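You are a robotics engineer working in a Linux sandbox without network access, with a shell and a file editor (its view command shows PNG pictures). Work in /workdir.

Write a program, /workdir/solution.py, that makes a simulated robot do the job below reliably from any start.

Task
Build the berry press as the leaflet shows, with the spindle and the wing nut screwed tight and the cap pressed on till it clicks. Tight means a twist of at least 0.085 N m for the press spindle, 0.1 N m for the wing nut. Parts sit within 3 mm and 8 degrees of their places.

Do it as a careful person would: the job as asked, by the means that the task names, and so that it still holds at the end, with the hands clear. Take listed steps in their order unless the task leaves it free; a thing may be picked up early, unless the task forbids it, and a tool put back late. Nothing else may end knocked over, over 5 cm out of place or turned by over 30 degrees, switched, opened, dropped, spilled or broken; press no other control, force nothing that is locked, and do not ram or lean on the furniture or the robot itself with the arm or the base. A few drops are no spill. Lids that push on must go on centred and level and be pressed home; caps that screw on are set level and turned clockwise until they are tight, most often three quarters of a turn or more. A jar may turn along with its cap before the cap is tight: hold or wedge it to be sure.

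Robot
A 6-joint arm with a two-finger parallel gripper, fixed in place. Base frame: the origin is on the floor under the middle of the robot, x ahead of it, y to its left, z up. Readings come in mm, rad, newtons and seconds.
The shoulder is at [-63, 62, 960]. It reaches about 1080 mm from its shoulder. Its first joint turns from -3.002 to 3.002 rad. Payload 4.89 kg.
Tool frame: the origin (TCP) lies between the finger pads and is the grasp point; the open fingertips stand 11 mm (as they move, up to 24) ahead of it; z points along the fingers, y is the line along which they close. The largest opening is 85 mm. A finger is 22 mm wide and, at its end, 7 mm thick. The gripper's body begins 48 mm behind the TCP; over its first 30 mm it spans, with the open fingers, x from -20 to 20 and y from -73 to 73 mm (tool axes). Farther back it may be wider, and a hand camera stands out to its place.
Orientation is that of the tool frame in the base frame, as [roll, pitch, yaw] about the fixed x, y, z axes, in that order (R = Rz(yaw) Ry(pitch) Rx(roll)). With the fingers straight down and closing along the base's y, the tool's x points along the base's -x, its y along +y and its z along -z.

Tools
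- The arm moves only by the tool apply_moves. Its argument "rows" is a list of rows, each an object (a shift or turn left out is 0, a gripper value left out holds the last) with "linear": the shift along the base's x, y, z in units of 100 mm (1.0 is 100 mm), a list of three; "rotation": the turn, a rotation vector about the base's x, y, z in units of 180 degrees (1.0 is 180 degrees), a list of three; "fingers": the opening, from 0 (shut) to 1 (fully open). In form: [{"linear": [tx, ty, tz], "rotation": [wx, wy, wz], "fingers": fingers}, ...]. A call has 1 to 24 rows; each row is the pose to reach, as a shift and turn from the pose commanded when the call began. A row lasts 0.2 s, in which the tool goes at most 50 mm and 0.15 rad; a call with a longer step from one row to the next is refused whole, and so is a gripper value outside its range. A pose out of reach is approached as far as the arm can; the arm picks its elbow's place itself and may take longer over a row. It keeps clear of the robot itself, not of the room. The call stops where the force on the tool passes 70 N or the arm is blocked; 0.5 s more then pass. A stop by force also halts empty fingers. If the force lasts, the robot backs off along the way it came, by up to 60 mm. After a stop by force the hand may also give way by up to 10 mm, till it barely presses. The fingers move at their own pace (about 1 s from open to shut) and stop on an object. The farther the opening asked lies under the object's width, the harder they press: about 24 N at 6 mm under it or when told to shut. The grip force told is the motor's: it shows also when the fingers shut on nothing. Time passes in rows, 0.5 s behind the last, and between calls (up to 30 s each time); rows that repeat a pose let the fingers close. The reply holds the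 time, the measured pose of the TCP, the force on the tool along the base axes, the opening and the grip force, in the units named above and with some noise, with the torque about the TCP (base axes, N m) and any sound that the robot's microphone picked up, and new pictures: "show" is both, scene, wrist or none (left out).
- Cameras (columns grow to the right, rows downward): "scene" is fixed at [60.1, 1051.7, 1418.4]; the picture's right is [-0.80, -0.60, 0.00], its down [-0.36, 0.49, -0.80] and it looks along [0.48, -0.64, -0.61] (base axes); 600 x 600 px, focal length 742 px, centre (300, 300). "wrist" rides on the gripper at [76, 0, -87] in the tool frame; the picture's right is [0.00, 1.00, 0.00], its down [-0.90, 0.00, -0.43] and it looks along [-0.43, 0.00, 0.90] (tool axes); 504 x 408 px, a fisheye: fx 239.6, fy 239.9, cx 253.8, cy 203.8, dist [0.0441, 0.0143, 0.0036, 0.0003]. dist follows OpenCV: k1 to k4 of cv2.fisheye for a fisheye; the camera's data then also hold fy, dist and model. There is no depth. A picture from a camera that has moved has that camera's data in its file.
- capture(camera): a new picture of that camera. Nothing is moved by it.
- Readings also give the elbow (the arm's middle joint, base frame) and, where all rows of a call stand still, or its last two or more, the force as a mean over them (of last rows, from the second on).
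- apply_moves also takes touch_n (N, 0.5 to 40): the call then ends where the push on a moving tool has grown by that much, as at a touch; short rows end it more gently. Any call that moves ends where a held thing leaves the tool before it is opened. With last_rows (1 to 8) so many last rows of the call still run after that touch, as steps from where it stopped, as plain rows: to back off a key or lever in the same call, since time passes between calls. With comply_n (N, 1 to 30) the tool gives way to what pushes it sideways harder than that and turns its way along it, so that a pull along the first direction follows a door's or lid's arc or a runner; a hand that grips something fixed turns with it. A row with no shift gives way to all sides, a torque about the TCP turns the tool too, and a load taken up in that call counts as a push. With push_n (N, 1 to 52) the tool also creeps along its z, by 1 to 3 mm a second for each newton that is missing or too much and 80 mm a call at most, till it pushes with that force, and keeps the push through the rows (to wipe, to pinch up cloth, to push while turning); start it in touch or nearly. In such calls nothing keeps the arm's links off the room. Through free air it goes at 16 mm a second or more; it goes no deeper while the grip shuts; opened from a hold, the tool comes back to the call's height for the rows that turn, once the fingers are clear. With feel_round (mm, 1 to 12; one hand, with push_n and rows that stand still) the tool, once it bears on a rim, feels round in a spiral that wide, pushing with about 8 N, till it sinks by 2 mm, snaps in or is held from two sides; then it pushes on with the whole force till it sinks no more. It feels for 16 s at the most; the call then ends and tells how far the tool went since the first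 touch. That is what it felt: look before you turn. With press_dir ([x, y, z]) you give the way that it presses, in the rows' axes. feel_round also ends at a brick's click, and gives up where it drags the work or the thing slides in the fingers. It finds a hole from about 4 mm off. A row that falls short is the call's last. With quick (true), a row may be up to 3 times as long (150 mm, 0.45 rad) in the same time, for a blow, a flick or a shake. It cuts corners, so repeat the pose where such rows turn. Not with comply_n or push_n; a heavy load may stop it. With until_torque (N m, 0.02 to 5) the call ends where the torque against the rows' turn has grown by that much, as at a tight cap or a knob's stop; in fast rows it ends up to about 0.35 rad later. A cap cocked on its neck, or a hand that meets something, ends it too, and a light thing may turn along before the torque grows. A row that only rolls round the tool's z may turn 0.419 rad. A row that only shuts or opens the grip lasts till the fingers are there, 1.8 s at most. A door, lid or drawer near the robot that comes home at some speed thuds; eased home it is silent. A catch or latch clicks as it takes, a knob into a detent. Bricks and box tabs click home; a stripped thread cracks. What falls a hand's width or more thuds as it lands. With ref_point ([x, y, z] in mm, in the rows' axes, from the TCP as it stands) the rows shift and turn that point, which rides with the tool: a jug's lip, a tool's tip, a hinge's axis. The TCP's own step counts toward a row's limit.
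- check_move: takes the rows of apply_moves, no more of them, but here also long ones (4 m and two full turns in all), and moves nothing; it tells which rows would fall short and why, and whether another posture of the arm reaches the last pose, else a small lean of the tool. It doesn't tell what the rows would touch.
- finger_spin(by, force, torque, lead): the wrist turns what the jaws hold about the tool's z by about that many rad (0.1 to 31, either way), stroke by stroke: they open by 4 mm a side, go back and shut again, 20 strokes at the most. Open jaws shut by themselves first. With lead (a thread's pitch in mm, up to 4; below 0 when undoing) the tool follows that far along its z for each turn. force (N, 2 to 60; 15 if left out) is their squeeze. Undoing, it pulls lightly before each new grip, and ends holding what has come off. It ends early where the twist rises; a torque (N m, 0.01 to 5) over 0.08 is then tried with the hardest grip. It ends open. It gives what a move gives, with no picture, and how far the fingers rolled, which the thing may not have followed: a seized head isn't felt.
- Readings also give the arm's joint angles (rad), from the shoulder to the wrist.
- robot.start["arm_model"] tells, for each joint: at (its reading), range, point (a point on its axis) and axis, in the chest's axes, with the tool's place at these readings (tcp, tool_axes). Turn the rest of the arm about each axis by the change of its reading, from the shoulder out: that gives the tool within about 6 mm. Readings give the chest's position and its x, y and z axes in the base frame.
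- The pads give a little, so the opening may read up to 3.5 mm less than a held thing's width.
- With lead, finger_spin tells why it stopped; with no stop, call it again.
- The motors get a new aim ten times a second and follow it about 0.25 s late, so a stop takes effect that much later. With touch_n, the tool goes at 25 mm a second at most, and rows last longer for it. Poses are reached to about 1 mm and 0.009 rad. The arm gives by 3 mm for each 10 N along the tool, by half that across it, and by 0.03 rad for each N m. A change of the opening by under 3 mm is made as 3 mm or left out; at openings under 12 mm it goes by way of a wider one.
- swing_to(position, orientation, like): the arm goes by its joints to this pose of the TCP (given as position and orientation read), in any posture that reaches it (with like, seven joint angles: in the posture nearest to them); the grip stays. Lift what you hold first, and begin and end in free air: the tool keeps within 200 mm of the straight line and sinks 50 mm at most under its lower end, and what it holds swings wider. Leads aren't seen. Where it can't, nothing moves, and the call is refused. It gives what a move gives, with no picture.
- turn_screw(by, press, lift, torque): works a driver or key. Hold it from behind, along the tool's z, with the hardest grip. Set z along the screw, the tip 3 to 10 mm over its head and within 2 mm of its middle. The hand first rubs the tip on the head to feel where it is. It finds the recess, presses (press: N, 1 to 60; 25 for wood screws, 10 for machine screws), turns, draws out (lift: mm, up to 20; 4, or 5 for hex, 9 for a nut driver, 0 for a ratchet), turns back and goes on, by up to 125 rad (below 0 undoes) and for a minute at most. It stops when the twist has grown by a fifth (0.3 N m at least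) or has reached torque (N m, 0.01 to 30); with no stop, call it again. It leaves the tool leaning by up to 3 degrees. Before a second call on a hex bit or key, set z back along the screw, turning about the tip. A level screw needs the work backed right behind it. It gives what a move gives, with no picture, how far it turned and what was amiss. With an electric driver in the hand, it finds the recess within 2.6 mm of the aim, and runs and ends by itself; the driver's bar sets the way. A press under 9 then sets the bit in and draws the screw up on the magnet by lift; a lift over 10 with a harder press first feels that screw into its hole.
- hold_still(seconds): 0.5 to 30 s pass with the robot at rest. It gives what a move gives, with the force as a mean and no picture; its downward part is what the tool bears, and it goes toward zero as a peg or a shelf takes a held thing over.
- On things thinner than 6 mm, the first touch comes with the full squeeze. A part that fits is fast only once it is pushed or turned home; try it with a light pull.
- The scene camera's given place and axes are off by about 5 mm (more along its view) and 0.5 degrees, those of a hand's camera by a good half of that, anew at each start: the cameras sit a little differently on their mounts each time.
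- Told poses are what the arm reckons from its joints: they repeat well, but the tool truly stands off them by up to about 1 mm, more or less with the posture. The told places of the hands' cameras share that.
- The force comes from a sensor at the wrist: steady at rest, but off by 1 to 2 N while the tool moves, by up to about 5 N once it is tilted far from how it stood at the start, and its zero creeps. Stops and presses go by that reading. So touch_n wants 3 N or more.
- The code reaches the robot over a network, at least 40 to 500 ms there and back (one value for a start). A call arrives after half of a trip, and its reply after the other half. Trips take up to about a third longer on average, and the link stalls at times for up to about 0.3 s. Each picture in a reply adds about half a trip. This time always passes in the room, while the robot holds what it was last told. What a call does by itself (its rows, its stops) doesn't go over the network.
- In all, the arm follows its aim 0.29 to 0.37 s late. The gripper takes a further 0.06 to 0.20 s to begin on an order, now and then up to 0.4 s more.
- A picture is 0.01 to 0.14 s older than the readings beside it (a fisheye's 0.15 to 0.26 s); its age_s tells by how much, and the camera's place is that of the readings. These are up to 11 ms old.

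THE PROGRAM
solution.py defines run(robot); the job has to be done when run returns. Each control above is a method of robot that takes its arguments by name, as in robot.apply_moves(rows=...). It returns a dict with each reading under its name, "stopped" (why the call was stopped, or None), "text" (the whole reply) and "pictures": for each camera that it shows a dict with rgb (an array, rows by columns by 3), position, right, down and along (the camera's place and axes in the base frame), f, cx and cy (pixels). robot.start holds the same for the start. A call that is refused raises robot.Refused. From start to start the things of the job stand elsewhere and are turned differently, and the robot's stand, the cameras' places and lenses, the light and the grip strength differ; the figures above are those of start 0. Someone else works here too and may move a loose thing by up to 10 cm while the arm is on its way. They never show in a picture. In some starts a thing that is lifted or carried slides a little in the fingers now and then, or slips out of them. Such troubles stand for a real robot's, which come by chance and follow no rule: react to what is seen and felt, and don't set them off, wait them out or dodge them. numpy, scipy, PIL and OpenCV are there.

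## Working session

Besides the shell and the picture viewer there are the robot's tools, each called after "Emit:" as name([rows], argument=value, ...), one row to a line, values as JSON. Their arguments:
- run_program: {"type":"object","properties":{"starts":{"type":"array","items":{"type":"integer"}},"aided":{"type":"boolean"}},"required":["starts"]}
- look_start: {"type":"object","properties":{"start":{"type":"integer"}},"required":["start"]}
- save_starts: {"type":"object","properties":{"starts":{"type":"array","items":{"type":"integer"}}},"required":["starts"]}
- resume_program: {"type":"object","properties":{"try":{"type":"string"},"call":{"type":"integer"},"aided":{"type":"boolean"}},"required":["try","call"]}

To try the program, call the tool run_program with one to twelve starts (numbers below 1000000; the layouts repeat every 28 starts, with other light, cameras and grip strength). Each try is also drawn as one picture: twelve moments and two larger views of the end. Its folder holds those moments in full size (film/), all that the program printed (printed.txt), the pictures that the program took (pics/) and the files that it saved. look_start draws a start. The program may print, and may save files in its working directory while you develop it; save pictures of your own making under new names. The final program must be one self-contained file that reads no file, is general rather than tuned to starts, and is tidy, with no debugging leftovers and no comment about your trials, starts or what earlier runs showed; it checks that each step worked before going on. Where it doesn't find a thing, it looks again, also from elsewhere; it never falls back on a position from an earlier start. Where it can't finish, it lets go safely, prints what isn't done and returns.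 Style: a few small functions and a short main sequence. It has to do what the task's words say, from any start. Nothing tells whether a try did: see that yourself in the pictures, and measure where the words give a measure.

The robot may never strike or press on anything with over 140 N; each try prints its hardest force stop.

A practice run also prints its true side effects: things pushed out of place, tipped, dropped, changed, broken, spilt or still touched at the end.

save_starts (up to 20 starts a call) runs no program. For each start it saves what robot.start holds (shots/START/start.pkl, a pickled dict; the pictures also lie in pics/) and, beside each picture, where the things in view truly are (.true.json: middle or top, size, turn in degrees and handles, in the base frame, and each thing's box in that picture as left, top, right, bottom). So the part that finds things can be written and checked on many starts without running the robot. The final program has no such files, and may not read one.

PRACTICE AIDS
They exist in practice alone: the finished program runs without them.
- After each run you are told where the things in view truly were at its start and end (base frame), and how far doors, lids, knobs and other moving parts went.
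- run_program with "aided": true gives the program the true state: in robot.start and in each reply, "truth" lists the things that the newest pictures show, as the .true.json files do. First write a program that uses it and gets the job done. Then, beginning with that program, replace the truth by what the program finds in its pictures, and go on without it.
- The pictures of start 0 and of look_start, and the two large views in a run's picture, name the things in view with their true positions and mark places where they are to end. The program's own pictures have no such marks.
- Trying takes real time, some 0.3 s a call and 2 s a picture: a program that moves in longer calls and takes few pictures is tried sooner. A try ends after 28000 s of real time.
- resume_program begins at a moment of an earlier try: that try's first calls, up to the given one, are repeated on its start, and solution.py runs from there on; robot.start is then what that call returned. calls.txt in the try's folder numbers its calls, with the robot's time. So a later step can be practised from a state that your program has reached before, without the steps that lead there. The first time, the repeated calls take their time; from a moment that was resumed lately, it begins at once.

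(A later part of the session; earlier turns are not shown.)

Emit:
run_program(starts=[170,173,178,182,185,186,188,191], aided=true)

```text
start 170: the program ran to its end; ended at 1440 s after 509 calls; force stops 0; side effects: none; picture: runs/037_start170/film.png
truly, at the start (base frame, mm): iron press pan middle [539.0, 530.0, 769.0], turned -60.0 degrees; oak stave middle [475.0, 850.0, 785.0], turned 0.0 degrees; oak stave middle [475.0, 805.0, 785.0], turned 0.0 degrees; oak stave middle [475.0, 760.0, 785.0], turned 0.0 degrees; oak stave middle [475.0, 715.0, 785.0], turned 0.0 degrees; oak stave middle [475.0, 670.0, 785.0], turned 0.0 degrees; oak stave middle [535.0, 850.0, 785.0], turned 0.0 degrees; oak stave middle [535.0, 805.0, 785.0], turned 0.0 degrees; oak stave middle [535.0, 760.0, 785.0], turned 0.0 degrees; oak stave middle [535.0, 715.0, 785.0], turned 0.0 degrees; oak stave middle [535.0, 670.0, 785.0], turned 0.0 degrees; steel hoop middle [645.0, 760.0, 757.0], turned -90.0 degrees; pressing plate middle [628.0, 125.0, 779.0], turned -80.0 degrees; pressing block middle [550.0, 355.0, 757.0], turned -90.0 degrees; pressing block middle [445.0, 359.0, 757.0], turned -133.0 degrees; thrust washer middle [436.0, 296.0, 754.0], turned 14.0 degrees
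truly, at the end (base frame, mm): iron press pan middle [540.0, 530.0, 769.0], turned -60.0 degrees; oak stave middle [595.0, 545.0, 809.0], turned -78.0 degrees; oak stave middle [502.0, 556.0, 809.0], turned -114.0 degrees; oak stave middle [591.0, 517.0, 809.0], turned 66.0 degrees; oak stave middle [524.0, 577.0, 809.0], turned 30.0 degrees; oak stave middle [543.0, 489.0, 809.0], turned -6.0 degrees; oak stave middle [572.0, 495.0, 809.0], turned -150.0 degrees; oak stave middle [553.0, 583.0, 809.0], turned -6.0 degrees; oak stave middle [517.0, 500.0, 809.0], turned -42.0 degrees; oak stave middle [581.0, 571.0, 809.0], turned -42.0 degrees; oak stave middle [501.0, 524.0, 809.0], turned 102.0 degrees; steel hoop middle [546.0, 540.0, 835.0], turned 121.0 degrees; pressing plate middle [628.0, 125.0, 779.0], turned -80.0 degrees; pressing block middle [550.0, 355.0, 757.0], turned -90.0 degrees; pressing block middle [445.0, 359.0, 757.0], turned -133.0 degrees; thrust washer middle [436.0, 296.0, 754.0], turned 14.0 degrees
Trying again: the spindle slipped out of the fingers.
Trying again: the fingers missed the spindle.
Trying again: the fingers missed the spindle.
Trying again: the arm stopped on its way (None).
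Trying again: the spindle slipped out of the fingers.
Trying again: the spindle has moved.
Trying again: the spindle slipped out of the fingers.
Trying again: the spindle was not found.
Stopped: the spindle could not be fitted. Not done: spindle, plate, block, block, washer, wing nut, cap.

start 173: the program ran to its end; ended at 1077 s after 441 calls; force stops 0; side effects: none; picture: runs/037_start173/film.png
truly, at the start (base frame, mm): iron press pan middle [516.0, 410.0, 769.0], turned -13.0 degrees; oak stave middle [425.0, 750.0, 785.0], turned 0.0 degrees; oak stave middle [425.0, 705.0, 785.0], turned 0.0 degrees; oak stave middle [425.0, 660.0, 785.0], turned 0.0 degrees; oak stave middle [425.0, 615.0, 785.0], turned 0.0 degrees; oak stave middle [425.0, 570.0, 785.0], turned 0.0 degrees; oak stave middle [485.0, 750.0, 785.0], turned 0.0 degrees; oak stave middle [485.0, 705.0, 785.0], turned 0.0 degrees; oak stave middle [485.0, 660.0, 785.0], turned 0.0 degrees; oak stave middle [485.0, 615.0, 785.0], turned 0.0 degrees; oak stave middle [485.0, 570.0, 785.0], turned 0.0 degrees; steel hoop middle [595.0, 660.0, 757.0], turned -90.0 degrees; pressing plate middle [605.0, 160.0, 783.0], turned -90.0 degrees; pressing block middle [500.0, 255.0, 757.0], turned -90.0 degrees; pressing block middle [395.0, 259.0, 757.0], turned 75.0 degrees; thrust washer middle [500.0, 165.0, 754.0], turned -90.0 degrees
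truly, at the end (base frame, mm): iron press pan middle [516.0, 410.0, 769.0], turned -13.0 degrees; oak stave middle [543.0, 461.0, 809.0], turned -31.0 degrees; oak stave middle [514.0, 469.0, 809.0], turned 5.0 degrees; oak stave middle [522.0, 374.0, 809.0], turned 5.0 degrees; oak stave middle [471.0, 431.0, 809.0], turned 77.0 degrees; oak stave middle [549.0, 385.0, 809.0], turned 41.0 degrees; oak stave middle [565.0, 410.0, 809.0], turned 77.0 degrees; oak stave middle [486.0, 456.0, 809.0], turned 41.0 degrees; oak stave middle [474.0, 402.0, 809.0], turned 113.0 degrees; oak stave middle [564.0, 440.0, 809.0], turned 113.0 degrees; oak stave middle [494.0, 380.0, 809.0], turned -31.0 degrees; steel hoop middle [519.0, 425.0, 835.0], turned -11.0 degrees; pressing plate middle [605.0, 160.0, 783.0], turned -90.0 degrees; pressing block middle [500.0, 255.0, 757.0], turned -90.0 degrees; pressing block middle [395.0, 259.0, 757.0], turned 75.0 degrees; thrust washer middle [500.0, 165.0, 754.0], turned -90.0 degrees
Trying again: the stave slipped out of the fingers.
Trying again: the spindle slipped out of the fingers.
Trying again: the spindle was not found.
Stopped: test: lost twice. Not done: spindle, plate, block, block, washer, wing nut, cap.

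start 178: the program ran to its end; ended at 827 s after 355 calls; force stops 0; side effects: none; picture: runs/037_start178/film.png
truly, at the start (base frame, mm): iron press pan middle [555.0, 420.0, 769.0], turned -90.0 degrees; oak stave middle [425.0, 750.0, 785.0], turned 0.0 degrees; oak stave middle [425.0, 705.0, 785.0], turned 0.0 degrees; oak stave middle [425.0, 660.0, 785.0], turned 0.0 degrees; oak stave middle [425.0, 615.0, 785.0], turned 0.0 degrees; oak stave middle [425.0, 570.0, 785.0], turned 0.0 degrees; oak stave middle [485.0, 750.0, 785.0], turned 0.0 degrees; oak stave middle [485.0, 705.0, 785.0], turned 0.0 degrees; oak stave middle [485.0, 660.0, 785.0], turned 0.0 degrees; oak stave middle [485.0, 615.0, 785.0], turned 0.0 degrees; oak stave middle [485.0, 570.0, 785.0], turned 0.0 degrees; steel hoop middle [595.0, 660.0, 757.0], turned -90.0 degrees; pressing plate middle [605.0, 160.0, 783.0], turned -90.0 degrees; pressing block middle [390.0, 331.0, 757.0], turned -117.0 degrees; pressing block middle [430.0, 255.0, 757.0], turned -90.0 degrees; thrust washer middle [624.0, 58.0, 754.0], turned 83.0 degrees
truly, at the end (base frame, mm): iron press pan middle [555.0, 420.0, 769.0], turned -90.0 degrees; oak stave middle [611.0, 405.0, 809.0], turned 72.0 degrees; oak stave middle [536.0, 459.0, 809.0], turned 36.0 degrees; oak stave middle [593.0, 381.0, 809.0], turned 36.0 degrees; oak stave middle [565.0, 469.0, 809.0], turned 0.0 degrees; oak stave middle [537.0, 380.0, 809.0], turned -37.0 degrees; oak stave middle [565.0, 371.0, 809.0], turned 0.0 degrees; oak stave middle [594.0, 459.0, 809.0], turned -36.0 degrees; oak stave middle [518.0, 405.0, 809.0], turned 108.0 degrees; oak stave middle [611.0, 435.0, 809.0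], turned 108.0 degrees; oak stave middle [519.0, 435.0, 809.0], turned 72.0 degrees; steel hoop middle [564.0, 420.0, 835.0], turned 90.0 degrees; pressing plate middle [605.0, 160.0, 783.0], turned -90.0 degrees; pressing block middle [390.0, 331.0, 757.0], turned -117.0 degrees; pressing block middle [430.0, 255.0, 757.0], turned -90.0 degrees; thrust washer middle [624.0, 58.0, 754.0], turned 83.0 degrees
Trying again: the spindle slipped out of the fingers.
Trying again: the spindle has moved.
Trying again: the spindle has moved.
Trying again: the spindle has moved.
Trying again: the spindle has moved.
Trying again: the spindle has moved.
Trying again: the spindle has moved.
Trying again: the spindle has moved.
Stopped: the spindle could not be fitted. Not done: spindle, plate, block, block, washer, wing nut, cap.

start 182: the program ran to its end; ended at 1290 s after 588 calls; force stops 0; side effects: none; picture: runs/037_start182/film.png
truly, at the start (base frame, mm): iron press pan middle [439.0, 578.0, 769.0], turned 43.0 degrees; oak stave middle [325.0, 900.0, 785.0], turned 0.0 degrees; oak stave middle [325.0, 855.0, 785.0], turned 0.0 degrees; oak stave middle [325.0, 810.0, 785.0], turned 0.0 degrees; oak stave middle [325.0, 765.0, 785.0], turned 0.0 degrees; oak stave middle [325.0, 720.0, 785.0], turned 0.0 degrees; oak stave middle [385.0, 900.0, 785.0], turned 0.0 degrees; oak stave middle [385.0, 855.0, 785.0], turned 0.0 degrees; oak stave middle [385.0, 810.0, 785.0], turned 0.0 degrees; oak stave middle [385.0, 765.0, 785.0], turned 0.0 degrees; oak stave middle [385.0, 720.0, 785.0], turned 0.0 degrees; steel hoop middle [495.0, 810.0, 757.0], turned -90.0 degrees; pressing plate middle [505.0, 310.0, 783.0], turned -90.0 degrees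; pressing block middle [400.0, 405.0, 757.0], turned -90.0 degrees; pressing block middle [296.0, 385.0, 757.0], turned 37.0 degrees; thrust washer middle [498.0, 138.0, 744.0], turned -102.0 degrees
truly, at the end (base frame, mm): iron press pan middle [439.0, 578.0, 769.0], turned 43.0 degrees; oak stave middle [412.0, 629.0, 809.0], turned 24.0 degrees; oak stave middle [384.0, 579.0, 809.0], turned -83.0 degrees; oak stave middle [423.0, 538.0, 809.0], turned -11.0 degrees; oak stave middle [442.0, 632.0, 809.0], turned -12.0 degrees; oak stave middle [397.0, 552.0, 809.0], turned 133.0 degrees; oak stave middle [467.0, 618.0, 809.0], turned -48.0 degrees; oak stave middle [480.0, 590.0, 809.0], turned 96.0 degrees; oak stave middle [452.0, 541.0, 809.0], turned 25.0 degrees; oak stave middle [474.0, 561.0, 809.0], turned -119.0 degrees; oak stave middle [390.0, 609.0, 809.0], turned 60.0 degrees; steel hoop middle [430.0, 585.0, 835.0], turned 43.0 degrees; pressing plate middle [505.0, 310.0, 783.0], turned -90.0 degrees; pressing block middle [400.0, 405.0, 757.0], turned -90.0 degrees; pressing block middle [296.0, 385.0, 757.0], turned 37.0 degrees; thrust washer middle [498.0, 138.0, 744.0], turned -102.0 degrees
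Trying again: the stave slipped out of the fingers.
Trying again: the stave slipped out of the fingers.
Trying again: the spindle slipped out of the fingers.
Trying again: the spindle has moved.
Trying again: the spindle slipped out of the fingers.
Trying again: the fingers missed the spindle.
Trying again: the fingers missed the spindle.
Trying again: the fingers missed the spindle.
Trying again: the fingers missed the spindle.
Trying again: the fingers missed the spindle.
Stopped: the spindle could not be fitted. Not done: spindle, plate, block, block, washer, wing nut, cap.

start 185: the program ran to its end; ended at 1142 s after 455 calls; force stops 0; side effects: none; picture: runs/037_start185/film.png
truly, at the start (base frame, mm): iron press pan middle [639.0, 417.0, 769.0], turned -96.0 degrees; oak stave middle [475.0, 750.0, 785.0], turned 0.0 degrees; oak stave middle [475.0, 705.0, 785.0], turned 0.0 degrees; oak stave middle [475.0, 660.0, 785.0], turned 0.0 degrees; oak stave middle [475.0, 615.0, 785.0], turned 0.0 degrees; oak stave middle [475.0, 570.0, 785.0], turned 0.0 degrees; oak stave middle [535.0, 750.0, 785.0], turned 0.0 degrees; oak stave middle [535.0, 705.0, 785.0], turned 0.0 degrees; oak stave middle [535.0, 660.0, 785.0], turned 0.0 degrees; oak stave middle [535.0, 615.0, 785.0], turned 0.0 degrees; oak stave middle [535.0, 570.0, 785.0], turned 0.0 degrees; steel hoop middle [645.0, 660.0, 757.0], turned -90.0 degrees; pressing plate middle [655.0, 160.0, 783.0], turned -90.0 degrees; pressing block middle [550.0, 255.0, 757.0], turned -90.0 degrees; pressing block middle [480.0, 255.0, 757.0], turned -90.0 degrees; thrust washer middle [464.0, 119.0, 754.0], turned -139.0 degrees
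truly, at the end (base frame, mm): iron press pan middle [639.0, 417.0, 769.0], turned -96.0 degrees; oak stave middle [693.0, 396.0, 809.0], turned 66.0 degrees; oak stave middle [625.0, 458.0, 809.0], turned 30.0 degrees; oak stave middle [673.0, 374.0, 809.0], turned 30.0 degrees; oak stave middle [605.0, 436.0, 809.0], turned 66.0 degrees; oak stave middle [618.0, 382.0, 809.0], turned -42.0 degrees; oak stave middle [643.0, 368.0, 809.0], turned -6.0 degrees; oak stave middle [681.0, 449.0, 810.0], turned -42.0 degrees; oak stave middle [602.0, 407.0, 809.0], turned 102.0 degrees; oak stave middle [696.0, 426.0, 809.0], turned 102.0 degrees; oak stave middle [653.0, 465.0, 809.0], turned -7.0 degrees; steel hoop middle [667.0, 404.0, 825.0], turned 80.0 degrees; pressing plate middle [655.0, 160.0, 783.0], turned -90.0 degrees; pressing block middle [550.0, 255.0, 757.0], turned -90.0 degrees; pressing block middle [480.0, 255.0, 757.0], turned -90.0 degrees; thrust washer middle [464.0, 119.0, 754.0], turned -139.0 degrees
Trying again: the spindle slipped out of the fingers.
Trying again: the fingers missed the spindle.
Trying again: the fingers missed the spindle.
Trying again: the fingers missed the spindle.
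Trying again: the spindle slipped out of the fingers.
Trying again: the spindle slipped out of the fingers.
Stopped: row 1 steps farther than a row can; nothing moved. Not done: spindle, plate, block, block, washer, wing nut, cap.

start 186: the program ran to its end; ended at 1390 s after 516 calls; force stops 0; side effects: none; picture: runs/037_start186/film.png
truly, at the start (base frame, mm): iron press pan middle [424.0, 551.0, 769.0], turned 76.0 degrees; oak stave middle [425.0, 850.0, 785.0], turned 0.0 degrees; oak stave middle [425.0, 805.0, 785.0], turned 0.0 degrees; oak stave middle [425.0, 760.0, 785.0], turned 0.0 degrees; oak stave middle [425.0, 715.0, 785.0], turned 0.0 degrees; oak stave middle [425.0, 670.0, 785.0], turned 0.0 degrees; oak stave middle [485.0, 850.0, 785.0], turned 0.0 degrees; oak stave middle [485.0, 805.0, 785.0], turned 0.0 degrees; oak stave middle [485.0, 760.0, 785.0], turned 0.0 degrees; oak stave middle [485.0, 715.0, 785.0], turned 0.0 degrees; oak stave middle [485.0, 670.0, 785.0], turned 0.0 degrees; steel hoop middle [595.0, 760.0, 757.0], turned -90.0 degrees; pressing plate middle [605.0, 260.0, 783.0], turned -90.0 degrees; pressing block middle [500.0, 355.0, 757.0], turned -90.0 degrees; pressing block middle [395.0, 367.0, 757.0], turned 152.0 degrees; thrust washer middle [500.0, 265.0, 754.0], turned -90.0 degrees
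truly, at the end (base frame, mm): iron press pan middle [424.0, 551.0, 769.0], turned 76.0 degrees; oak stave middle [373.0, 579.0, 809.0], turned -122.0 degrees; oak stave middle [432.0, 510.0, 809.0], turned 22.0 degrees; oak stave middle [396.0, 598.0, 809.0], turned 22.0 degrees; oak stave middle [403.0, 507.0, 809.0], turned -14.0 degrees; oak stave middle [451.0, 584.0, 809.0], turned 129.0 degrees; oak stave middle [425.0, 600.0, 809.0], turned -14.0 degrees; oak stave middle [377.0, 522.0, 809.0], turned -50.0 degrees; oak stave middle [461.0, 556.0, 809.0], turned 94.0 degrees; oak stave middle [366.0, 549.0, 809.0], turned 94.0 degrees; oak stave middle [453.0, 528.0, 809.0], turned 58.0 degrees; steel hoop middle [411.0, 557.0, 835.0], turned 76.0 degrees; pressing plate middle [605.0, 260.0, 783.0], turned -90.0 degrees; pressing block middle [500.0, 355.0, 757.0], turned -90.0 degrees; pressing block middle [395.0, 367.0, 757.0], turned 152.0 degrees; thrust washer middle [500.0, 265.0, 754.0], turned -90.0 degrees
Trying again: the spindle slipped out of the fingers.
Trying again: the spindle slipped out of the fingers.
Trying again: the spindle slipped out of the fingers.
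Trying again: the spindle has moved.
Trying again: the spindle has moved.
Trying again: the spindle has moved.
Trying again: the arm stopped on its way (None).
Stopped: test: lost twice. Not done: spindle, plate, block, block, washer, wing nut, cap.

start 188: the program ran to its end; ended at 1041 s after 433 calls; force stops 0; side effects: none; picture: runs/037_start188/film.png
truly, at the start (base frame, mm): iron press pan middle [324.0, 529.0, 769.0], turned 53.0 degrees; oak stave middle [325.0, 850.0, 785.0], turned 0.0 degrees; oak stave middle [325.0, 805.0, 785.0], turned 0.0 degrees; oak stave middle [325.0, 760.0, 785.0], turned 0.0 degrees; oak stave middle [325.0, 715.0, 785.0], turned 0.0 degrees; oak stave middle [325.0, 670.0, 785.0], turned 0.0 degrees; oak stave middle [385.0, 850.0, 785.0], turned 0.0 degrees; oak stave middle [385.0, 805.0, 785.0], turned 0.0 degrees; oak stave middle [385.0, 760.0, 785.0], turned 0.0 degrees; oak stave middle [385.0, 715.0, 785.0], turned 0.0 degrees; oak stave middle [385.0, 670.0, 785.0], turned 0.0 degrees; steel hoop middle [495.0, 760.0, 757.0], turned -90.0 degrees; pressing plate middle [505.0, 260.0, 783.0], turned -90.0 degrees; pressing block middle [400.0, 355.0, 757.0], turned -90.0 degrees; pressing block middle [330.0, 355.0, 757.0], turned -90.0 degrees; thrust washer middle [400.0, 265.0, 754.0], turned -90.0 degrees
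truly, at the end (base frame, mm): iron press pan middle [324.0, 529.0, 769.0], turned 53.0 degrees; oak stave middle [288.0, 574.0, 809.0], turned 35.0 degrees; oak stave middle [314.0, 488.0, 809.0], turned -1.0 degrees; oak stave middle [317.0, 585.0, 809.0], turned -2.0 degrees; oak stave middle [287.0, 497.0, 809.0], turned -37.0 degrees; oak stave middle [361.0, 550.0, 809.0], turned 107.0 degrees; oak stave middle [346.0, 573.0, 809.0], turned -37.0 degrees; oak stave middle [269.0, 521.0, 809.0], turned 107.0 degrees; oak stave middle [360.0, 520.0, 809.0], turned -109.0 degrees; oak stave middle [269.0, 551.0, 809.0], turned 71.0 degrees; oak stave middle [342.0, 496.0, 809.0], turned 35.0 degrees; steel hoop middle [313.0, 538.0, 835.0], turned 53.0 degrees; pressing plate middle [505.0, 260.0, 783.0], turned -90.0 degrees; pressing block middle [400.0, 355.0, 757.0], turned -90.0 degrees; pressing block middle [330.0, 355.0, 757.0], turned -90.0 degrees; thrust washer middle [400.0, 265.0, 754.0], turned -90.0 degrees
Trying again: the stave slipped out of the fingers.
Trying again: the spindle slipped out of the fingers.
Trying again: the spindle has moved.
Trying again: the spindle has moved.
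Trying again: the spindle has moved.
Trying again: the spindle has moved.
Trying again: the spindle has moved.
Trying again: the spindle slipped out of the fingers.
Trying again: the spindle slipped out of the fingers.
Stopped: the spindle could not be fitted. Not done: spindle, plate, block, block, washer, wing nut, cap.

start 191: the program ran to its end; ended at 1647 s after 680 calls; force stops 0; side effects: none; picture: runs/037_start191/film.png
truly, at the start (base frame, mm): iron press pan middle [381.0, 435.0, 769.0], turned -141.0 degrees; oak stave middle [375.0, 750.0, 785.0], turned 0.0 degrees; oak stave middle [375.0, 705.0, 785.0], turned 0.0 degrees; oak stave middle [375.0, 660.0, 785.0], turned 0.0 degrees; oak stave middle [375.0, 615.0, 785.0], turned 0.0 degrees; oak stave middle [375.0, 570.0, 785.0], turned 0.0 degrees; oak stave middle [435.0, 750.0, 785.0], turned 0.0 degrees; oak stave middle [435.0, 705.0, 785.0], turned 0.0 degrees; oak stave middle [435.0, 660.0, 785.0], turned 0.0 degrees; oak stave middle [435.0, 615.0, 785.0], turned 0.0 degrees; oak stave middle [435.0, 570.0, 785.0], turned 0.0 degrees; steel hoop middle [545.0, 660.0, 757.0], turned -90.0 degrees; pressing plate middle [509.0, 10.0, 778.0], turned 60.0 degrees; pressing block middle [450.0, 255.0, 757.0], turned -90.0 degrees; pressing block middle [380.0, 255.0, 757.0], turned -90.0 degrees; thrust washer middle [422.0, -19.0, 744.0], turned 177.0 degrees
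truly, at the end (base frame, mm): iron press pan middle [381.0, 435.0, 769.0], turned -142.0 degrees; oak stave middle [404.0, 381.0, 809.0], turned 20.0 degrees; oak stave middle [400.0, 474.0, 809.0], turned -16.0 degrees; oak stave middle [375.0, 380.0, 809.0], turned -15.0 degrees; oak stave middle [426.0, 457.0, 809.0], turned -52.0 degrees; oak stave middle [338.0, 425.0, 809.0], turned 92.0 degrees; oak stave middle [349.0, 397.0, 809.0], turned -50.0 degrees; oak stave middle [436.0, 429.0, 809.0], turned 91.0 degrees; oak stave middle [347.0, 454.0, 809.0], turned 56.0 degrees; oak stave middle [427.0, 400.0, 809.0], turned 56.0 degrees; oak stave middle [370.0, 472.0, 809.0], turned 20.0 degrees; steel hoop middle [387.0, 428.0, 796.0], turned -139.0 degrees; pressing plate middle [388.0, 427.0, 817.0], turned 113.0 degrees; pressing block middle [387.0, 427.0, 857.0], turned -142.0 degrees; pressing block middle [386.0, 427.0, 871.0], turned 128.0 degrees; thrust washer middle [387.0, 426.0, 882.0], turned -115.0 degrees
Trying again: the spindle slipped out of the fingers.
Trying again: the spindle has moved.
Trying again: the spindle slipped out of the fingers.
Trying again: the fingers missed the spindle.
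Trying again: the fingers missed the spindle.
Trying again: the spindle slipped out of the fingers.
The press is built.
```

```bash
cd /workdir; for s in 170 178 182 185; do echo "=== $s"; sed -n '/FAULT/,$p' runs/037_start$s/trace.txt | grep -v "call \|measure False\|mark" | cut -c1-150 | head -52; done
```

```text
=== 170
[ 667.0 c263] FAULT drop False spindle at [611. 448. 880.] pan [549. 534. 750.]
Trying again: the spindle slipped out of the fingers.
[ 734.7 c283] measure True spindle [744.4 540.3 747. ] yaw -90.7 tilt 90.0 s 0.45 d[ 0.1 -0.8 -0.8] r[ 0.2  0.  -0. ] [0.46, 0.45]
[ 734.7 c283]   grip w 14 yaw -91 lean 40 gap -29.3 | yaw -90 lean 50 gap 10.0 | cost 0 3118 15882
[ 734.7 c283]   grip w 14 yaw -91 lean 17 gap -17.7 | yaw -0 lean 17 gap 2.2 | cost 18 2 9683
[ 746.5 c286]   stayed spindle True d[ 0.   1.3 -1.1] r[0.8 0.  0. ] s 0.45
[ 749.9 c287]   feel 19.1 touch [-0.4 -5.2] F [0.0, 0.4, -0.5] o 27.6
Trying again: the fingers missed the spindle.
[ 765.8 c294] measure True pan [548.5 534.7 749.8] yaw -59.5 tilt 0.0 s 0.25 d[-0.4  0.  -0.1] r[0.  0.  0.1] [0.24, 0.25]
[ 829.9 c310] measure True spindle [743.6 540.3 747. ] yaw -90.4 tilt 90.0 s 0.44 d[  0.    0.8 138.6] r[179.9  -0.   -0. ] [0.44, 0.44]
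[ 829.9 c310]   grip w 14 yaw -90 lean 40 gap -29.3 | yaw -90 lean 50 gap 10.0 | cost 0 2972 15876
[ 829.9 c310]   grip w 14 yaw -90 lean 17 gap -17.5 | yaw 0 lean 17 gap 2.2 | cost 18 2 9596
[ 841.8 c313]   stayed spindle True d[ 0.   1.1 -1.1] r[ 0.9 -0.   0. ] s 0.44
[ 845.6 c314]   feel 11.8 touch [ 0.1 -3.6] F [0.1, -0.4, 0.0] o 28.4
Trying again: the fingers missed the spindle.
[ 861.5 c321] measure True pan [548.7 534.6 749.7] yaw -59.5 tilt 0.0 s 0.25 d[ 0.2  0.  -0.1] r[0. 0. 0.] [0.24, 0.25]
[ 915.9 c333] measure True spindle [742.7 401.6 747. ] yaw 89.5 tilt 90.0 s 0.44 d[ 0.1  0.7 -0.4] r[ 0.1  0.  -0. ] [0.44, 0.44]
[ 915.9 c333]   grip w 14 yaw -90 lean 40 gap -29.1 | yaw -90 lean 50 gap 10.0 | cost 0 3028 15793
[ 915.9 c333]   grip w 14 yaw -90 lean 17 gap -17.5 | yaw 0 lean 17 gap 2.2 | cost 18 2 9613
[ 927.5 c336]   stayed spindle True d[ 0.   0.6 -1.6] r[ 0.7  0.  -0. ] s 0.44
[ 931.8 c337]   feel 3.0 touch [-0.  -0.3] F [0.1, -0.4, -0.3] o 28.4
[ 950.1 c343]   feel 7.1 touch [ 0.3 -0.1] F [-1.2, -0.1, 0.6] o 13.6
[ 963.6 c350] measure True spindle [557.1 269.  757.1] yaw -0.1 tilt 90.0 s 0.42 d[  0.3  -0.3 137.6] r[-179.9   -0.3    0.4] [0.42, 0.42]
[ 963.6 c350]   grip w 14 yaw -0 lean 40 gap 2.2 | yaw 90 lean 50 gap 10.0 | cost 2 0 30
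[ 969.8 c352]   stayed spindle True d[ 0.  -1.3  1.5] r[-0.8  0.  -0. ] s 0.20
[ 974.9 c353]   feel 0.2  [-0.6 -0.2] F [0.9, -0.1, 0.9] o 27.6
[ 987.8 c357]   feel 3.0 touch [-0.  -0.3] F [-0.5, 0.0, 2.5] o 13.6
[1000.3 c363] measure True spindle [661.4 379.  750. ] yaw -90.0 tilt 0.0 s 0.34 d[-0.2  0.3 -0.4] r[ 0.1  0.  -0. ] [0.35, 0.3]
[1000.3 c363]   grip w 14 yaw 0 lean 0 gap 10.0 | yaw 30 lean 0 gap 10.0 | cost 0 0 0
[1004.7 c365]   stayed spindle True d[0.1 1.  0. ] r[ 0.  0. -0.] s 0.46
[1010.6 c366]   feel -0.2  [-0.3 -0.2] F [0.1, -0.4, 0.6] o 28.4
[1014.4 c368] FAULT drop False spindle at [649. 396. 790.] pan [549. 535. 750.]
Trying again: the arm stopped on its way (None).
Trying again: the spindle slipped out of the fingers.
[1084.8 c390] measure True spindle [774.8 305.2 756.8] yaw 143.5 tilt 90.0 s 0.40 d[-14.2  -2.1 132.8] r[-176.6    3.   -20.7] [0.37, 0.43]
[1084.8 c390]   grip w 14 yaw 143 lean 40 gap -42.3 | yaw 90 lean 50 gap 10.0 | cost 1 3 22947
[1084.8 c390]   grip w 14 yaw 143 lean 17 gap -8.9 | yaw -0 lean 17 gap 2.2 | cost 18 2 5080
[1093.9 c392]   stayed spindle False d[ 0.  -2.5 -1.9] r[-1.9 -0.  -0. ] s 0.42
Trying again: the spindle has moved.
[1107.3 c398] measure True spindle [662.1 388.7 757. ] yaw -36.4 tilt 90.0 s 0.39 d[-0.2 -0.1 -1.3] r[-0.1 -0.  -0. ] [0.35, 0.43]
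[1107.3 c398]   grip w 14 yaw 144 lean 40 gap -42.6 | yaw 90 lean 50 gap 10.0 | cost 1 3 23101
[1107.3 c398]   grip w 14 yaw 144 lean 17 gap -8.8 | yaw -0 lean 17 gap 2.2 | cost 18 2 4995
[1117.4 c400]   stayed spindle True d[ 0.  -2.8 -0.4] r[-2.  0.  0.] s 0.42
[1121.8 c401]   feel 0.1  [-0.1  0.3] F [0.3, -0.6, 1.0] o 27.6
[1138.5 c406]   feel 12.1 touch [-0.1  0.2] F [-0.9, -0.2, -1.5] o 13.6
[1151.8 c413] measure True spindle [553.5 269.1 757. ] yaw -0.1 tilt 90.0 s 0.43 d[ -0.6  -0.3 142.3] r[180.    0.1  -0.4] [0.43, 0.44]
[1151.8 c413]   grip w 14 yaw -0 lean 50 gap 2.1 | yaw -60 lean 40 gap 10.0 | cost 1 0 51
[1158.7 c415]   stayed spindle True d[0.  1.  3.9] r[ 0.4 -0.   0. ] s 0.19
[1164.2 c416]   feel -0.3  [ 0.5 -0.2] F [0.7, -0.5, 0.5] o 28.4
[1177.2 c420]   feel 3.2 touch [-0.3 -0.1] F [-1.3, -0.1, -1.5] o 13.6
[1189.7 c426] measure True spindle [661.5 379.7 750. ] yaw 120.0 tilt 0.0 s 0.35 d[-0.2 -0.2 -0.8] r[ 0.2  0.4 -0. ] [0.33, 0.35]
[1189.7 c426]   grip w 14 yaw 60 lean 0 gap 10.0 | yaw 30 lean 0 gap 10.0 | cost 0 1 0
=== 178
[ 575.6 c259] FAULT drop False spindle at [582. 365. 880.] pan [565. 420. 750.]
Trying again: the spindle slipped out of the fingers.
[ 706.3 c301] measure True spindle [631.7 194.1 757.1] yaw 101.5 tilt 90.0 s 0.40 d[ 3.2 -5.1 -1.4] r[  6.1   9.1 -38.2] [0.41, 0.4]
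[ 706.3 c301]   grip w 14 yaw 101 lean 40 gap -6.1 | yaw -90 lean 50 gap 10.0 | cost 3 2 4063
[ 706.3 c301]   grip w 14 yaw 101 lean 0 gap 2.8 | yaw 30 lean 0 gap 2.7 | cost 0 2 26
[ 714.1 c303]   stayed spindle False d[ 0.  -7.1 -0.4] r[-3.  0. -0.] s 0.41
Trying again: the spindle has moved.
[ 724.1 c309] measure True spindle [631.7 194.6 757. ] yaw 101.3 tilt 90.0 s 0.40 d[  0.    0.1 138.5] r[-179.8   -0.    -0. ] [0.39, 0.41]
[ 724.1 c309]   grip w 14 yaw 101 lean 40 gap -6.6 | yaw -90 lean 50 gap 10.0 | cost 3 2 4291
[ 724.1 c309]   grip w 14 yaw 101 lean 17 gap 2.4 | yaw 30 lean 17 gap 2.2 | cost 18 2 31
[ 731.2 c311]   stayed spindle False d[ 0.  -7.  -0.7] r[-3.2  0.  -0. ] s 0.38
Trying again: the spindle has moved.
[ 741.6 c317] measure True spindle [631.9 193.9 757. ] yaw 101.4 tilt 90.0 s 0.40 d[  0.    0.  139.7] r[179.9  -0.    0. ] [0.41, 0.39]
[ 741.6 c317]   grip w 14 yaw 101 lean 40 gap -6.1 | yaw -90 lean 50 gap 10.0 | cost 3 2 4128
[ 741.6 c317]   grip w 14 yaw 101 lean 0 gap 2.8 | yaw 30 lean 0 gap 2.7 | cost 0 2 26
[ 749.3 c319]   stayed spindle False d[ 0.  -7.3 -0.8] r[-2.9  0.  -0. ] s 0.43
Trying again: the spindle has moved.
[ 759.7 c325] measure True spindle [631.6 193.7 757. ] yaw 101.4 tilt 90.0 s 0.40 d[ -0.   -0.3 139.1] r[180.  -0.   0.] [0.4, 0.4]
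[ 759.7 c325]   grip w 14 yaw 101 lean 40 gap -6.0 | yaw -90 lean 50 gap 10.0 | cost 3 2 3953
[ 759.7 c325]   grip w 14 yaw 101 lean 17 gap 2.3 | yaw 30 lean 17 gap 2.2 | cost 18 2 31
[ 767.6 c327]   stayed spindle False d[ 0.  -5.8 -1.2] r[-2.9  0.  -0. ] s 0.39
Trying again: the spindle has moved.
[ 777.8 c333] measure True spindle [631.8 194.1 757.1] yaw 101.4 tilt 90.0 s 0.40 d[ -0.    0.2 138.7] r[180.  -0.   0.] [0.4, 0.41]
[ 777.8 c333]   grip w 14 yaw 101 lean 40 gap -6.2 | yaw -90 lean 50 gap 10.0 | cost 3 2 4126
[ 777.8 c333]   grip w 14 yaw 101 lean 0 gap 2.8 | yaw 30 lean 0 gap 2.7 | cost 0 2 26
[ 785.7 c335]   stayed spindle False d[ 0.  -7.6 -1.1] r[-3.2 -0.  -0. ] s 0.42
Trying again: the spindle has moved.
[ 795.9 c341] measure True spindle [631.9 194.  757. ] yaw 101.5 tilt 90.0 s 0.40 d[  0.    0.1 139.1] r[179.9  -0.    0. ] [0.39, 0.4]
[ 795.9 c341]   grip w 14 yaw 101 lean 40 gap -6.1 | yaw -90 lean 50 gap 10.0 | cost 3 2 4159
[ 795.9 c341]   grip w 14 yaw 101 lean 17 gap 2.3 | yaw 30 lean 17 gap 2.2 | cost 18 2 31
[ 803.1 c343]   stayed spindle False d[ 0.  -6.7 -1.3] r[-3.  0. -0.] s 0.39
Trying again: the spindle has moved.
[ 813.5 c349] measure True spindle [631.5 194.2 757.1] yaw 101.2 tilt 90.0 s 0.40 d[ -0.1  -0.4 138.7] r[-179.7   -0.     0. ] [0.4, 0.39]
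[ 813.5 c349]   grip w 14 yaw 101 lean 40 gap -6.4 | yaw -90 lean 50 gap 10.0 | cost 3 2 4045
[ 813.5 c349]   grip w 14 yaw 101 lean 0 gap 2.9 | yaw 30 lean 0 gap 2.7 | cost 0 2 25
[ 821.3 c351]   stayed spindle False d[ 0.  -6.9 -0.4] r[-3.1  0.  -0. ] s 0.42
Trying again: the spindle has moved.
Stopped: the spindle could not be fitted. Not done: spindle, plate, block, block, washer, wing nut, cap.
[ 827.2 c355] cpu 318 views 123
=== 182
[ 738.8 c362] FAULT drop False spindle at [473. 502. 880.] pan [431. 585. 750.]
Trying again: the spindle slipped out of the fingers.
[ 797.6 c382] measure True spindle [544.3 554.  757.1] yaw -114.5 tilt 90.0 s 0.42 d[-0.1 -0.  -0.1] r[-0.  0.  0.] [0.41, 0.43]
[ 797.6 c382]   grip w 14 yaw 66 lean 40 gap -33.0 | yaw 60 lean 50 gap 10.0 | cost 20 0 21530
[ 797.6 c382]   grip w 14 yaw -114 lean 0 gap 2.8 | yaw 60 lean 0 gap 2.7 | cost 0 85 52
[ 807.5 c385]   stayed spindle True d[-0.  -0.1 -0.5] r[ 0.1 -0.   0. ] s 0.40
[ 810.0 c386]   feel 0.3  [-0.  -0.1] F [-0.3, 0.1, -0.2] o 28.5
[ 826.2 c391]   feel 3.6 touch [0.7 0.1] F [-0.2, -0.2, -1.1] o 13.4
[ 834.0 c397] measure True spindle [290.9 435.2 757. ] yaw 60.5 tilt 90.0 s 0.44 d[ -0.1  -0.6 137.9] r[179.8   0.4   0.2] [0.44, 0.44]
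[ 834.0 c397]   grip w 14 yaw 60 lean 40 gap 2.2 | yaw -90 lean 50 gap 10.0 | cost 3 0 31
[ 839.3 c399]   stayed spindle False d[ 0.  -2.9 -3.7] r[-1.4 -0.  -0. ] s 0.36
Trying again: the spindle has moved.
[ 847.8 c405] measure True spindle [291.3 435.3 757.2] yaw 60.6 tilt 90.0 s 0.43 d[ -0.2   0.3 138.8] r[179.9  -0.    0. ] [0.43, 0.43]
[ 847.8 c405]   grip w 14 yaw 61 lean 50 gap 2.2 | yaw 90 lean 40 gap 10.0 | cost 1 0 41
[ 853.7 c407]   stayed spindle True d[ 0.  -2.3 -0.7] r[-1.4 -0.  -0. ] s 0.32
[ 858.2 c408]   feel -0.1  [-0.1  0.3] F [2.2, -1.7, 1.6] o 27.5
[ 871.8 c413]   feel 4.1 touch [0.1 0.4] F [0.7, 2.5, -0.6] o 13.4
[ 882.0 c419] measure True spindle [508.9 430.8 750. ] yaw -89.9 tilt 0.0 s 0.38 d[-0.2 -0.1 -1.3] r[ 0.2  0.1 -0. ] [0.34, 0.33]
[ 882.0 c419]   grip w 14 yaw 60 lean 0 gap 10.0 | yaw 43 lean 0 gap 10.0 | cost 0 0 0
[ 885.5 c421]   stayed spindle True d[-0.6  0.1  0. ] r[ 0.  0. -0.] s 0.43
[ 890.5 c422]   feel -0.1  [ 0.1 -0. ] F [-0.3, 0.1, 0.0] o 28.5
[ 893.4 c424] FAULT drop False spindle at [447. 554. 880.] pan [431. 585. 750.]
Trying again: the spindle slipped out of the fingers.
[ 953.6 c444] measure True spindle [547.  492.8 757. ] yaw -147.4 tilt 90.0 s 0.43 d[ 0.1 -1.1 -0.3] r[-0.2  0.   0. ] [0.43, 0.43]
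[ 953.6 c444]   grip w 14 yaw 33 lean 40 gap -46.1 | yaw 30 lean 50 gap 10.0 | cost 20 0 25062
[ 953.6 c444]   grip w 14 yaw 33 lean 17 gap 2.3 | yaw -120 lean 17 gap 2.2 | cost 18 0 53
[ 959.4 c446]   stayed spindle True d[ 0.  -0.3  0.1] r[-0.  0. -0.] s 0.43
[ 962.4 c447]   feel 7.1 touch [1.7 2.1] F [0.5, 1.9, 0.1] o 28.2
Trying again: the fingers missed the spindle.
[ 970.9 c454] measure True pan [431.  585.3 750. ] yaw 42.4 tilt 0.0 s 0.32 d[-0.1  0.4 -0.1] r[ 0.   0.  -0.1] [0.28, 0.36]
[ 980.1 c458] measure True plate [504.4 310.2 749.8] yaw 0.0 tilt 0.0 s 0.67 d[-0.   0.   0.3] r[ 0.  0. -0.] [0.66, 0.66]
[ 985.8 c462] measure True block [295.5 385.4 749.8] yaw 37.3 tilt 0.0 s 0.65 d[ 0.4  0.1 -0. ] r[ 0.  0. -0.] [0.64, 0.63]
[ 990.7 c466] measure True block [399.3 405.3 750. ] yaw 90.4 tilt 0.0 s 0.46 d[0.1 0.3 0.2] r[0.  0.  0.7] [0.55, 0.35]
[1034.8 c478] measure True spindle [430.5 417.7 757. ] yaw 32.7 tilt 90.0 s 0.43 d[ -0.    0.2 138.7] r[179.8  -0.   -0. ] [0.43, 0.44]
[1034.8 c478]   grip w 14 yaw 33 lean 40 gap -46.4 | yaw 30 lean 50 gap 10.0 | cost 20 0 25272
[1034.8 c478]   grip w 14 yaw 33 lean 17 gap 2.3 | yaw -120 lean 17 gap 2.2 | cost 18 0 51
[1040.4 c480]   stayed spindle True d[ 0.  -0.6 -0.3] r[-0.3  0.   0. ] s 0.43
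[1043.4 c481]   feel 8.3 touch [2.8 2. ] F [-0.4, 1.8, -1.1] o 28.5
Trying again: the fingers missed the spindle.
[1051.7 c488] measure True pan [430.9 585.3 749.7] yaw 42.4 tilt 0.0 s 0.32 d[-0.1 -0.  -0.3] r[0. 0. 0.] [0.28, 0.36]
[1060.8 c492] measure True plate [504.5 310.4 749.6] yaw 0.0 tilt 0.0 s 0.71 d[ 0.1  0.1 -0.2] r[0. 0. 0.] [0.7, 0.69]
[1066.6 c496] measure True block [295.5 385.5 750. ] yaw 37.4 tilt 0.0 s 0.66 d[0.  0.1 0.2] r[0.  0.  0.1] [0.65, 0.62]
[1071.5 c500] measure True block [399.4 405.3 750. ] yaw 90.7 tilt 0.0 s 0.47 d[-0.  -0.1 -0. ] r[0.  0.  0.3] [0.54, 0.38]
[1115.6 c512] measure True spindle [547.3 492.9 756.9] yaw -147.3 tilt 90.0 s 0.43 d[ 0.  -0.5 -0.2] r[-0.2  0.   0. ] [0.43, 0.44]
[1115.6 c512]   grip w 14 yaw 33 lean 40 gap -46.4 | yaw 30 lean 50 gap 10.0 | cost 20 0 25228
[1115.6 c512]   grip w 14 yaw 33 lean 0 gap 2.7 | yaw -120 lean 0 gap 2.7 | cost 0 0 28
[1120.8 c514]   stayed spindle True d[-0.  -0.7 -0.8] r[-0.3 -0.  -0. ] s 0.39
[1122.8 c515]   feel 10.1 touch [0.1 0.7] F [0.7, -0.4, 0.0] o 28.5
Trying again: the fingers missed the spindle.
[1131.5 c522] measure True pan [431.  585.6 749.6] yaw 42.5 tilt 0.0 s 0.33 d[ 0.3  0.2 -0.1] r[0. 0. 0.] [0.3, 0.36]
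[1140.3 c526] measure True plate [504.5 310.2 749.6] yaw 0.0 tilt 0.0 s 0.69 d[ 0.1 -0.2 -0.1] r[0. 0. 0.] [0.69, 0.67]
[1146.0 c530] measure True block [295.2 385.6 749.8] yaw 37.3 tilt 0.0 s 0.64 d[-0.2  0.2 -0.1] r[ 0.   0.  -0.1] [0.63, 0.63]
=== 185
[ 566.8 c259] FAULT drop False spindle at [654. 356. 880.] pan [649. 416. 750.]
Trying again: the spindle slipped out of the fingers.
[ 630.5 c279] measure True spindle [748.8 404.7 757. ] yaw -118.1 tilt 90.0 s 0.45 d[ 0.  -0.5  0.4] r[ 0.1  0.  -0. ] [0.45, 0.45]
[ 630.5 c279]   grip w 14 yaw 62 lean 40 gap -47.6 | yaw 30 lean 50 gap 10.0 | cost 21 175 35250
[ 630.5 c279]   grip w 14 yaw -118 lean 17 gap -12.3 | yaw 30 lean 17 gap 2.2 | cost 18 2 10715
[ 640.5 c281]   stayed spindle True d[ 0.   0.4 -1. ] r[0.4 0.  0. ] s 0.45
[ 643.3 c282]   feel 15.6 touch [-2.3 -4.8] F [-0.5, -0.1, -0.2] o 28.3
Trying again: the fingers missed the spindle.
[ 657.6 c290] measure True pan [648.5 416.8 749.9] yaw -95.9 tilt 0.0 s 0.36 d[-0.3 -0.3 -0. ] r[0.  0.  0.3] [0.34, 0.37]
[ 667.1 c294] measure True plate [654.9 160.5 749.7] yaw 0.0 tilt 0.0 s 0.61 d[-0.5  0.1  0.1] r[0. 0. 0.] [0.6, 0.61]
[ 673.2 c298] measure True block [549.9 255.5 749.8] yaw 90.3 tilt 0.0 s 0.65 d[0.5 0.5 0.2] r[0.  0.  0.8] [0.68, 0.58]
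[ 719.6 c310] measure True spindle [748.7 404.8 756.9] yaw -117.8 tilt 90.0 s 0.45 d[ 0.1 -0.2 -0. ] r[ 0.1  0.  -0. ] [0.45, 0.45]
[ 719.6 c310]   grip w 14 yaw 62 lean 40 gap -47.4 | yaw 30 lean 50 gap 10.0 | cost 21 165 35155
[ 719.6 c310]   grip w 14 yaw -118 lean 17 gap -12.5 | yaw 30 lean 17 gap 2.2 | cost 18 2 10538
[ 729.5 c312]   stayed spindle True d[ 0.   0.  -1.3] r[-0.4  0.  -0. ] s 0.45
[ 732.6 c313]   feel 10.3 touch [-0.8 -3. ] F [0.1, 0.6, -0.4] o 27.6
Trying again: the fingers missed the spindle.
[ 747.0 c321] measure True pan [648.5 416.8 749.7] yaw -96.1 tilt 0.0 s 0.34 d[ 0.1  0.  -0.2] r[ 0.   0.  -0.2] [0.32, 0.36]
[ 756.6 c325] measure True plate [654.7 160.4 749.9] yaw 0.0 tilt 0.0 s 0.63 d[-0.2 -0.2  0.2] r[0. 0. 0.] [0.62, 0.61]
[ 762.7 c329] measure True block [549.6 255.3 750. ] yaw 90.3 tilt 0.0 s 0.64 d[-0.1  0.3  0.2] r[ 0.  0. -0.] [0.67, 0.58]
[ 809.1 c341] measure True spindle [748.5 404.9 757. ] yaw -117.5 tilt 90.0 s 0.45 d[ 0.  -0.2 -0.2] r[ 0.  0. -0.] [0.45, 0.45]
[ 809.1 c341]   grip w 14 yaw 62 lean 40 gap -47.1 | yaw 30 lean 50 gap 10.0 | cost 21 152 35033
[ 809.1 c341]   grip w 14 yaw -118 lean 17 gap -12.5 | yaw 30 lean 17 gap 2.2 | cost 18 2 10355
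[ 818.9 c343]   stayed spindle True d[ 0.   0.3 -1.1] r[0.3 0.  0. ] s 0.45
[ 822.2 c344]   feel 9.0 touch [-0.7 -2.5] F [-0.2, 0.9, -0.2] o 27.6
Trying again: the fingers missed the spindle.
[ 836.5 c352] measure True pan [648.5 416.7 749.7] yaw -96.1 tilt 0.0 s 0.34 d[ 0.1  0.  -0. ] r[0.  0.  0.1] [0.32, 0.36]
[ 845.7 c356] measure True plate [654.9 160.6 749.7] yaw 0.0 tilt 0.0 s 0.65 d[ 0.2  0.3 -0.1] r[0. 0. 0.] [0.64, 0.64]
[ 851.7 c360] measure True block [549.8 255.6 749.9] yaw 90.3 tilt 0.0 s 0.62 d[ 0.2 -0.2 -0.1] r[0. 0. 0.] [0.67, 0.53]
[ 898.1 c372] measure True spindle [748.4 404.5 756.9] yaw -117.3 tilt 90.0 s 0.44 d[ 0.1 -0.2  0.3] r[-0.1  0.   0. ] [0.44, 0.45]
[ 898.1 c372]   grip w 14 yaw 63 lean 40 gap -46.6 | yaw 30 lean 50 gap 10.0 | cost 21 138 34593
[ 898.1 c372]   grip w 14 yaw -117 lean 17 gap -12.5 | yaw 30 lean 17 gap 2.2 | cost 18 2 10278
[ 908.2 c374]   stayed spindle True d[ 0.   0.1 -0.9] r[0.1 0.  0. ] s 0.45
[ 911.9 c375]   feel 0.3  [ 0.1 -0.5] F [0.3, -1.5, 1.6] o 27.6
[ 928.1 c380]   feel 2.9 touch [0.2 0.4] F [-0.7, -0.1, 2.3] o 13.7
[ 937.1 c386] measure True spindle [415.4 336.7 757.1] yaw 30.3 tilt 90.0 s 0.43 d[ -0.5  -0.4 137.6] r[179.8   0.1   0. ] [0.43, 0.42]
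[ 937.1 c386]   grip w 14 yaw 30 lean 50 gap 2.1 | yaw 90 lean 40 gap 10.0 | cost 1 0 31
[ 943.3 c388]   stayed spindle True d[ 0.   1.3 -1.7] r[ 0.8 -0.   0. ] s 0.14
[ 948.2 c389]   feel 0.0  [ 0.1 -0.2] F [-1.5, 2.0, -0.2] o 27.9
[ 964.1 c394]   feel 4.2 touch [0.3 0.1] F [-0.2, -0.6, 0.5] o 13.7
[ 975.3 c400] measure True spindle [660.4 280.3 749.9] yaw -89.8 tilt 0.0 s 0.35 d[ 0.  -0.2 -1.2] r[-0.1  0.2  0. ] [0.29, 0.35]
[ 975.3 c400]   grip w 14 yaw 30 lean 0 gap 10.0 | yaw 24 lean 0 gap 10.0 | cost 0 0 0
[ 979.1 c402]   stayed spindle True d[-0.2  0.2  0. ] r[0. 0. 0.] s 0.42
[ 984.4 c403]   feel -0.3  [ 0.3 -0.2] F [-0.4, 0.1, 0.1] o 27.9
[ 987.7 c405] FAULT drop False spindle at [655. 344. 880.] pan [649. 417. 750.]
Trying again: the spindle slipped out of the fingers.
[1050.2 c425] measure True spindle [655.8 320.2 750. ] yaw 0.0 tilt 0.0 s 0.27 d[0.1 0.  0.1] r[0. 0. 0.] [0.34, 0.32]
[1050.2 c425]   grip w 14 yaw -60 lean 0 gap 10.0 | yaw 24 lean 0 gap 10.0 | cost 0 1 0
[1055.7 c427]   stayed spindle True d[-0.1 -0.3  0. ] r[0. 0. 0.] s 0.33
[1061.0 c428]   feel -0.2  [-0.1  0.4] F [-0.1, 0.2, 0.2] o 28.3
[1068.1 c431] FAULT drop False spindle at [652. 373. 880.] pan [649. 417. 750.]
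Trying again: the spindle slipped out of the fingers.
```

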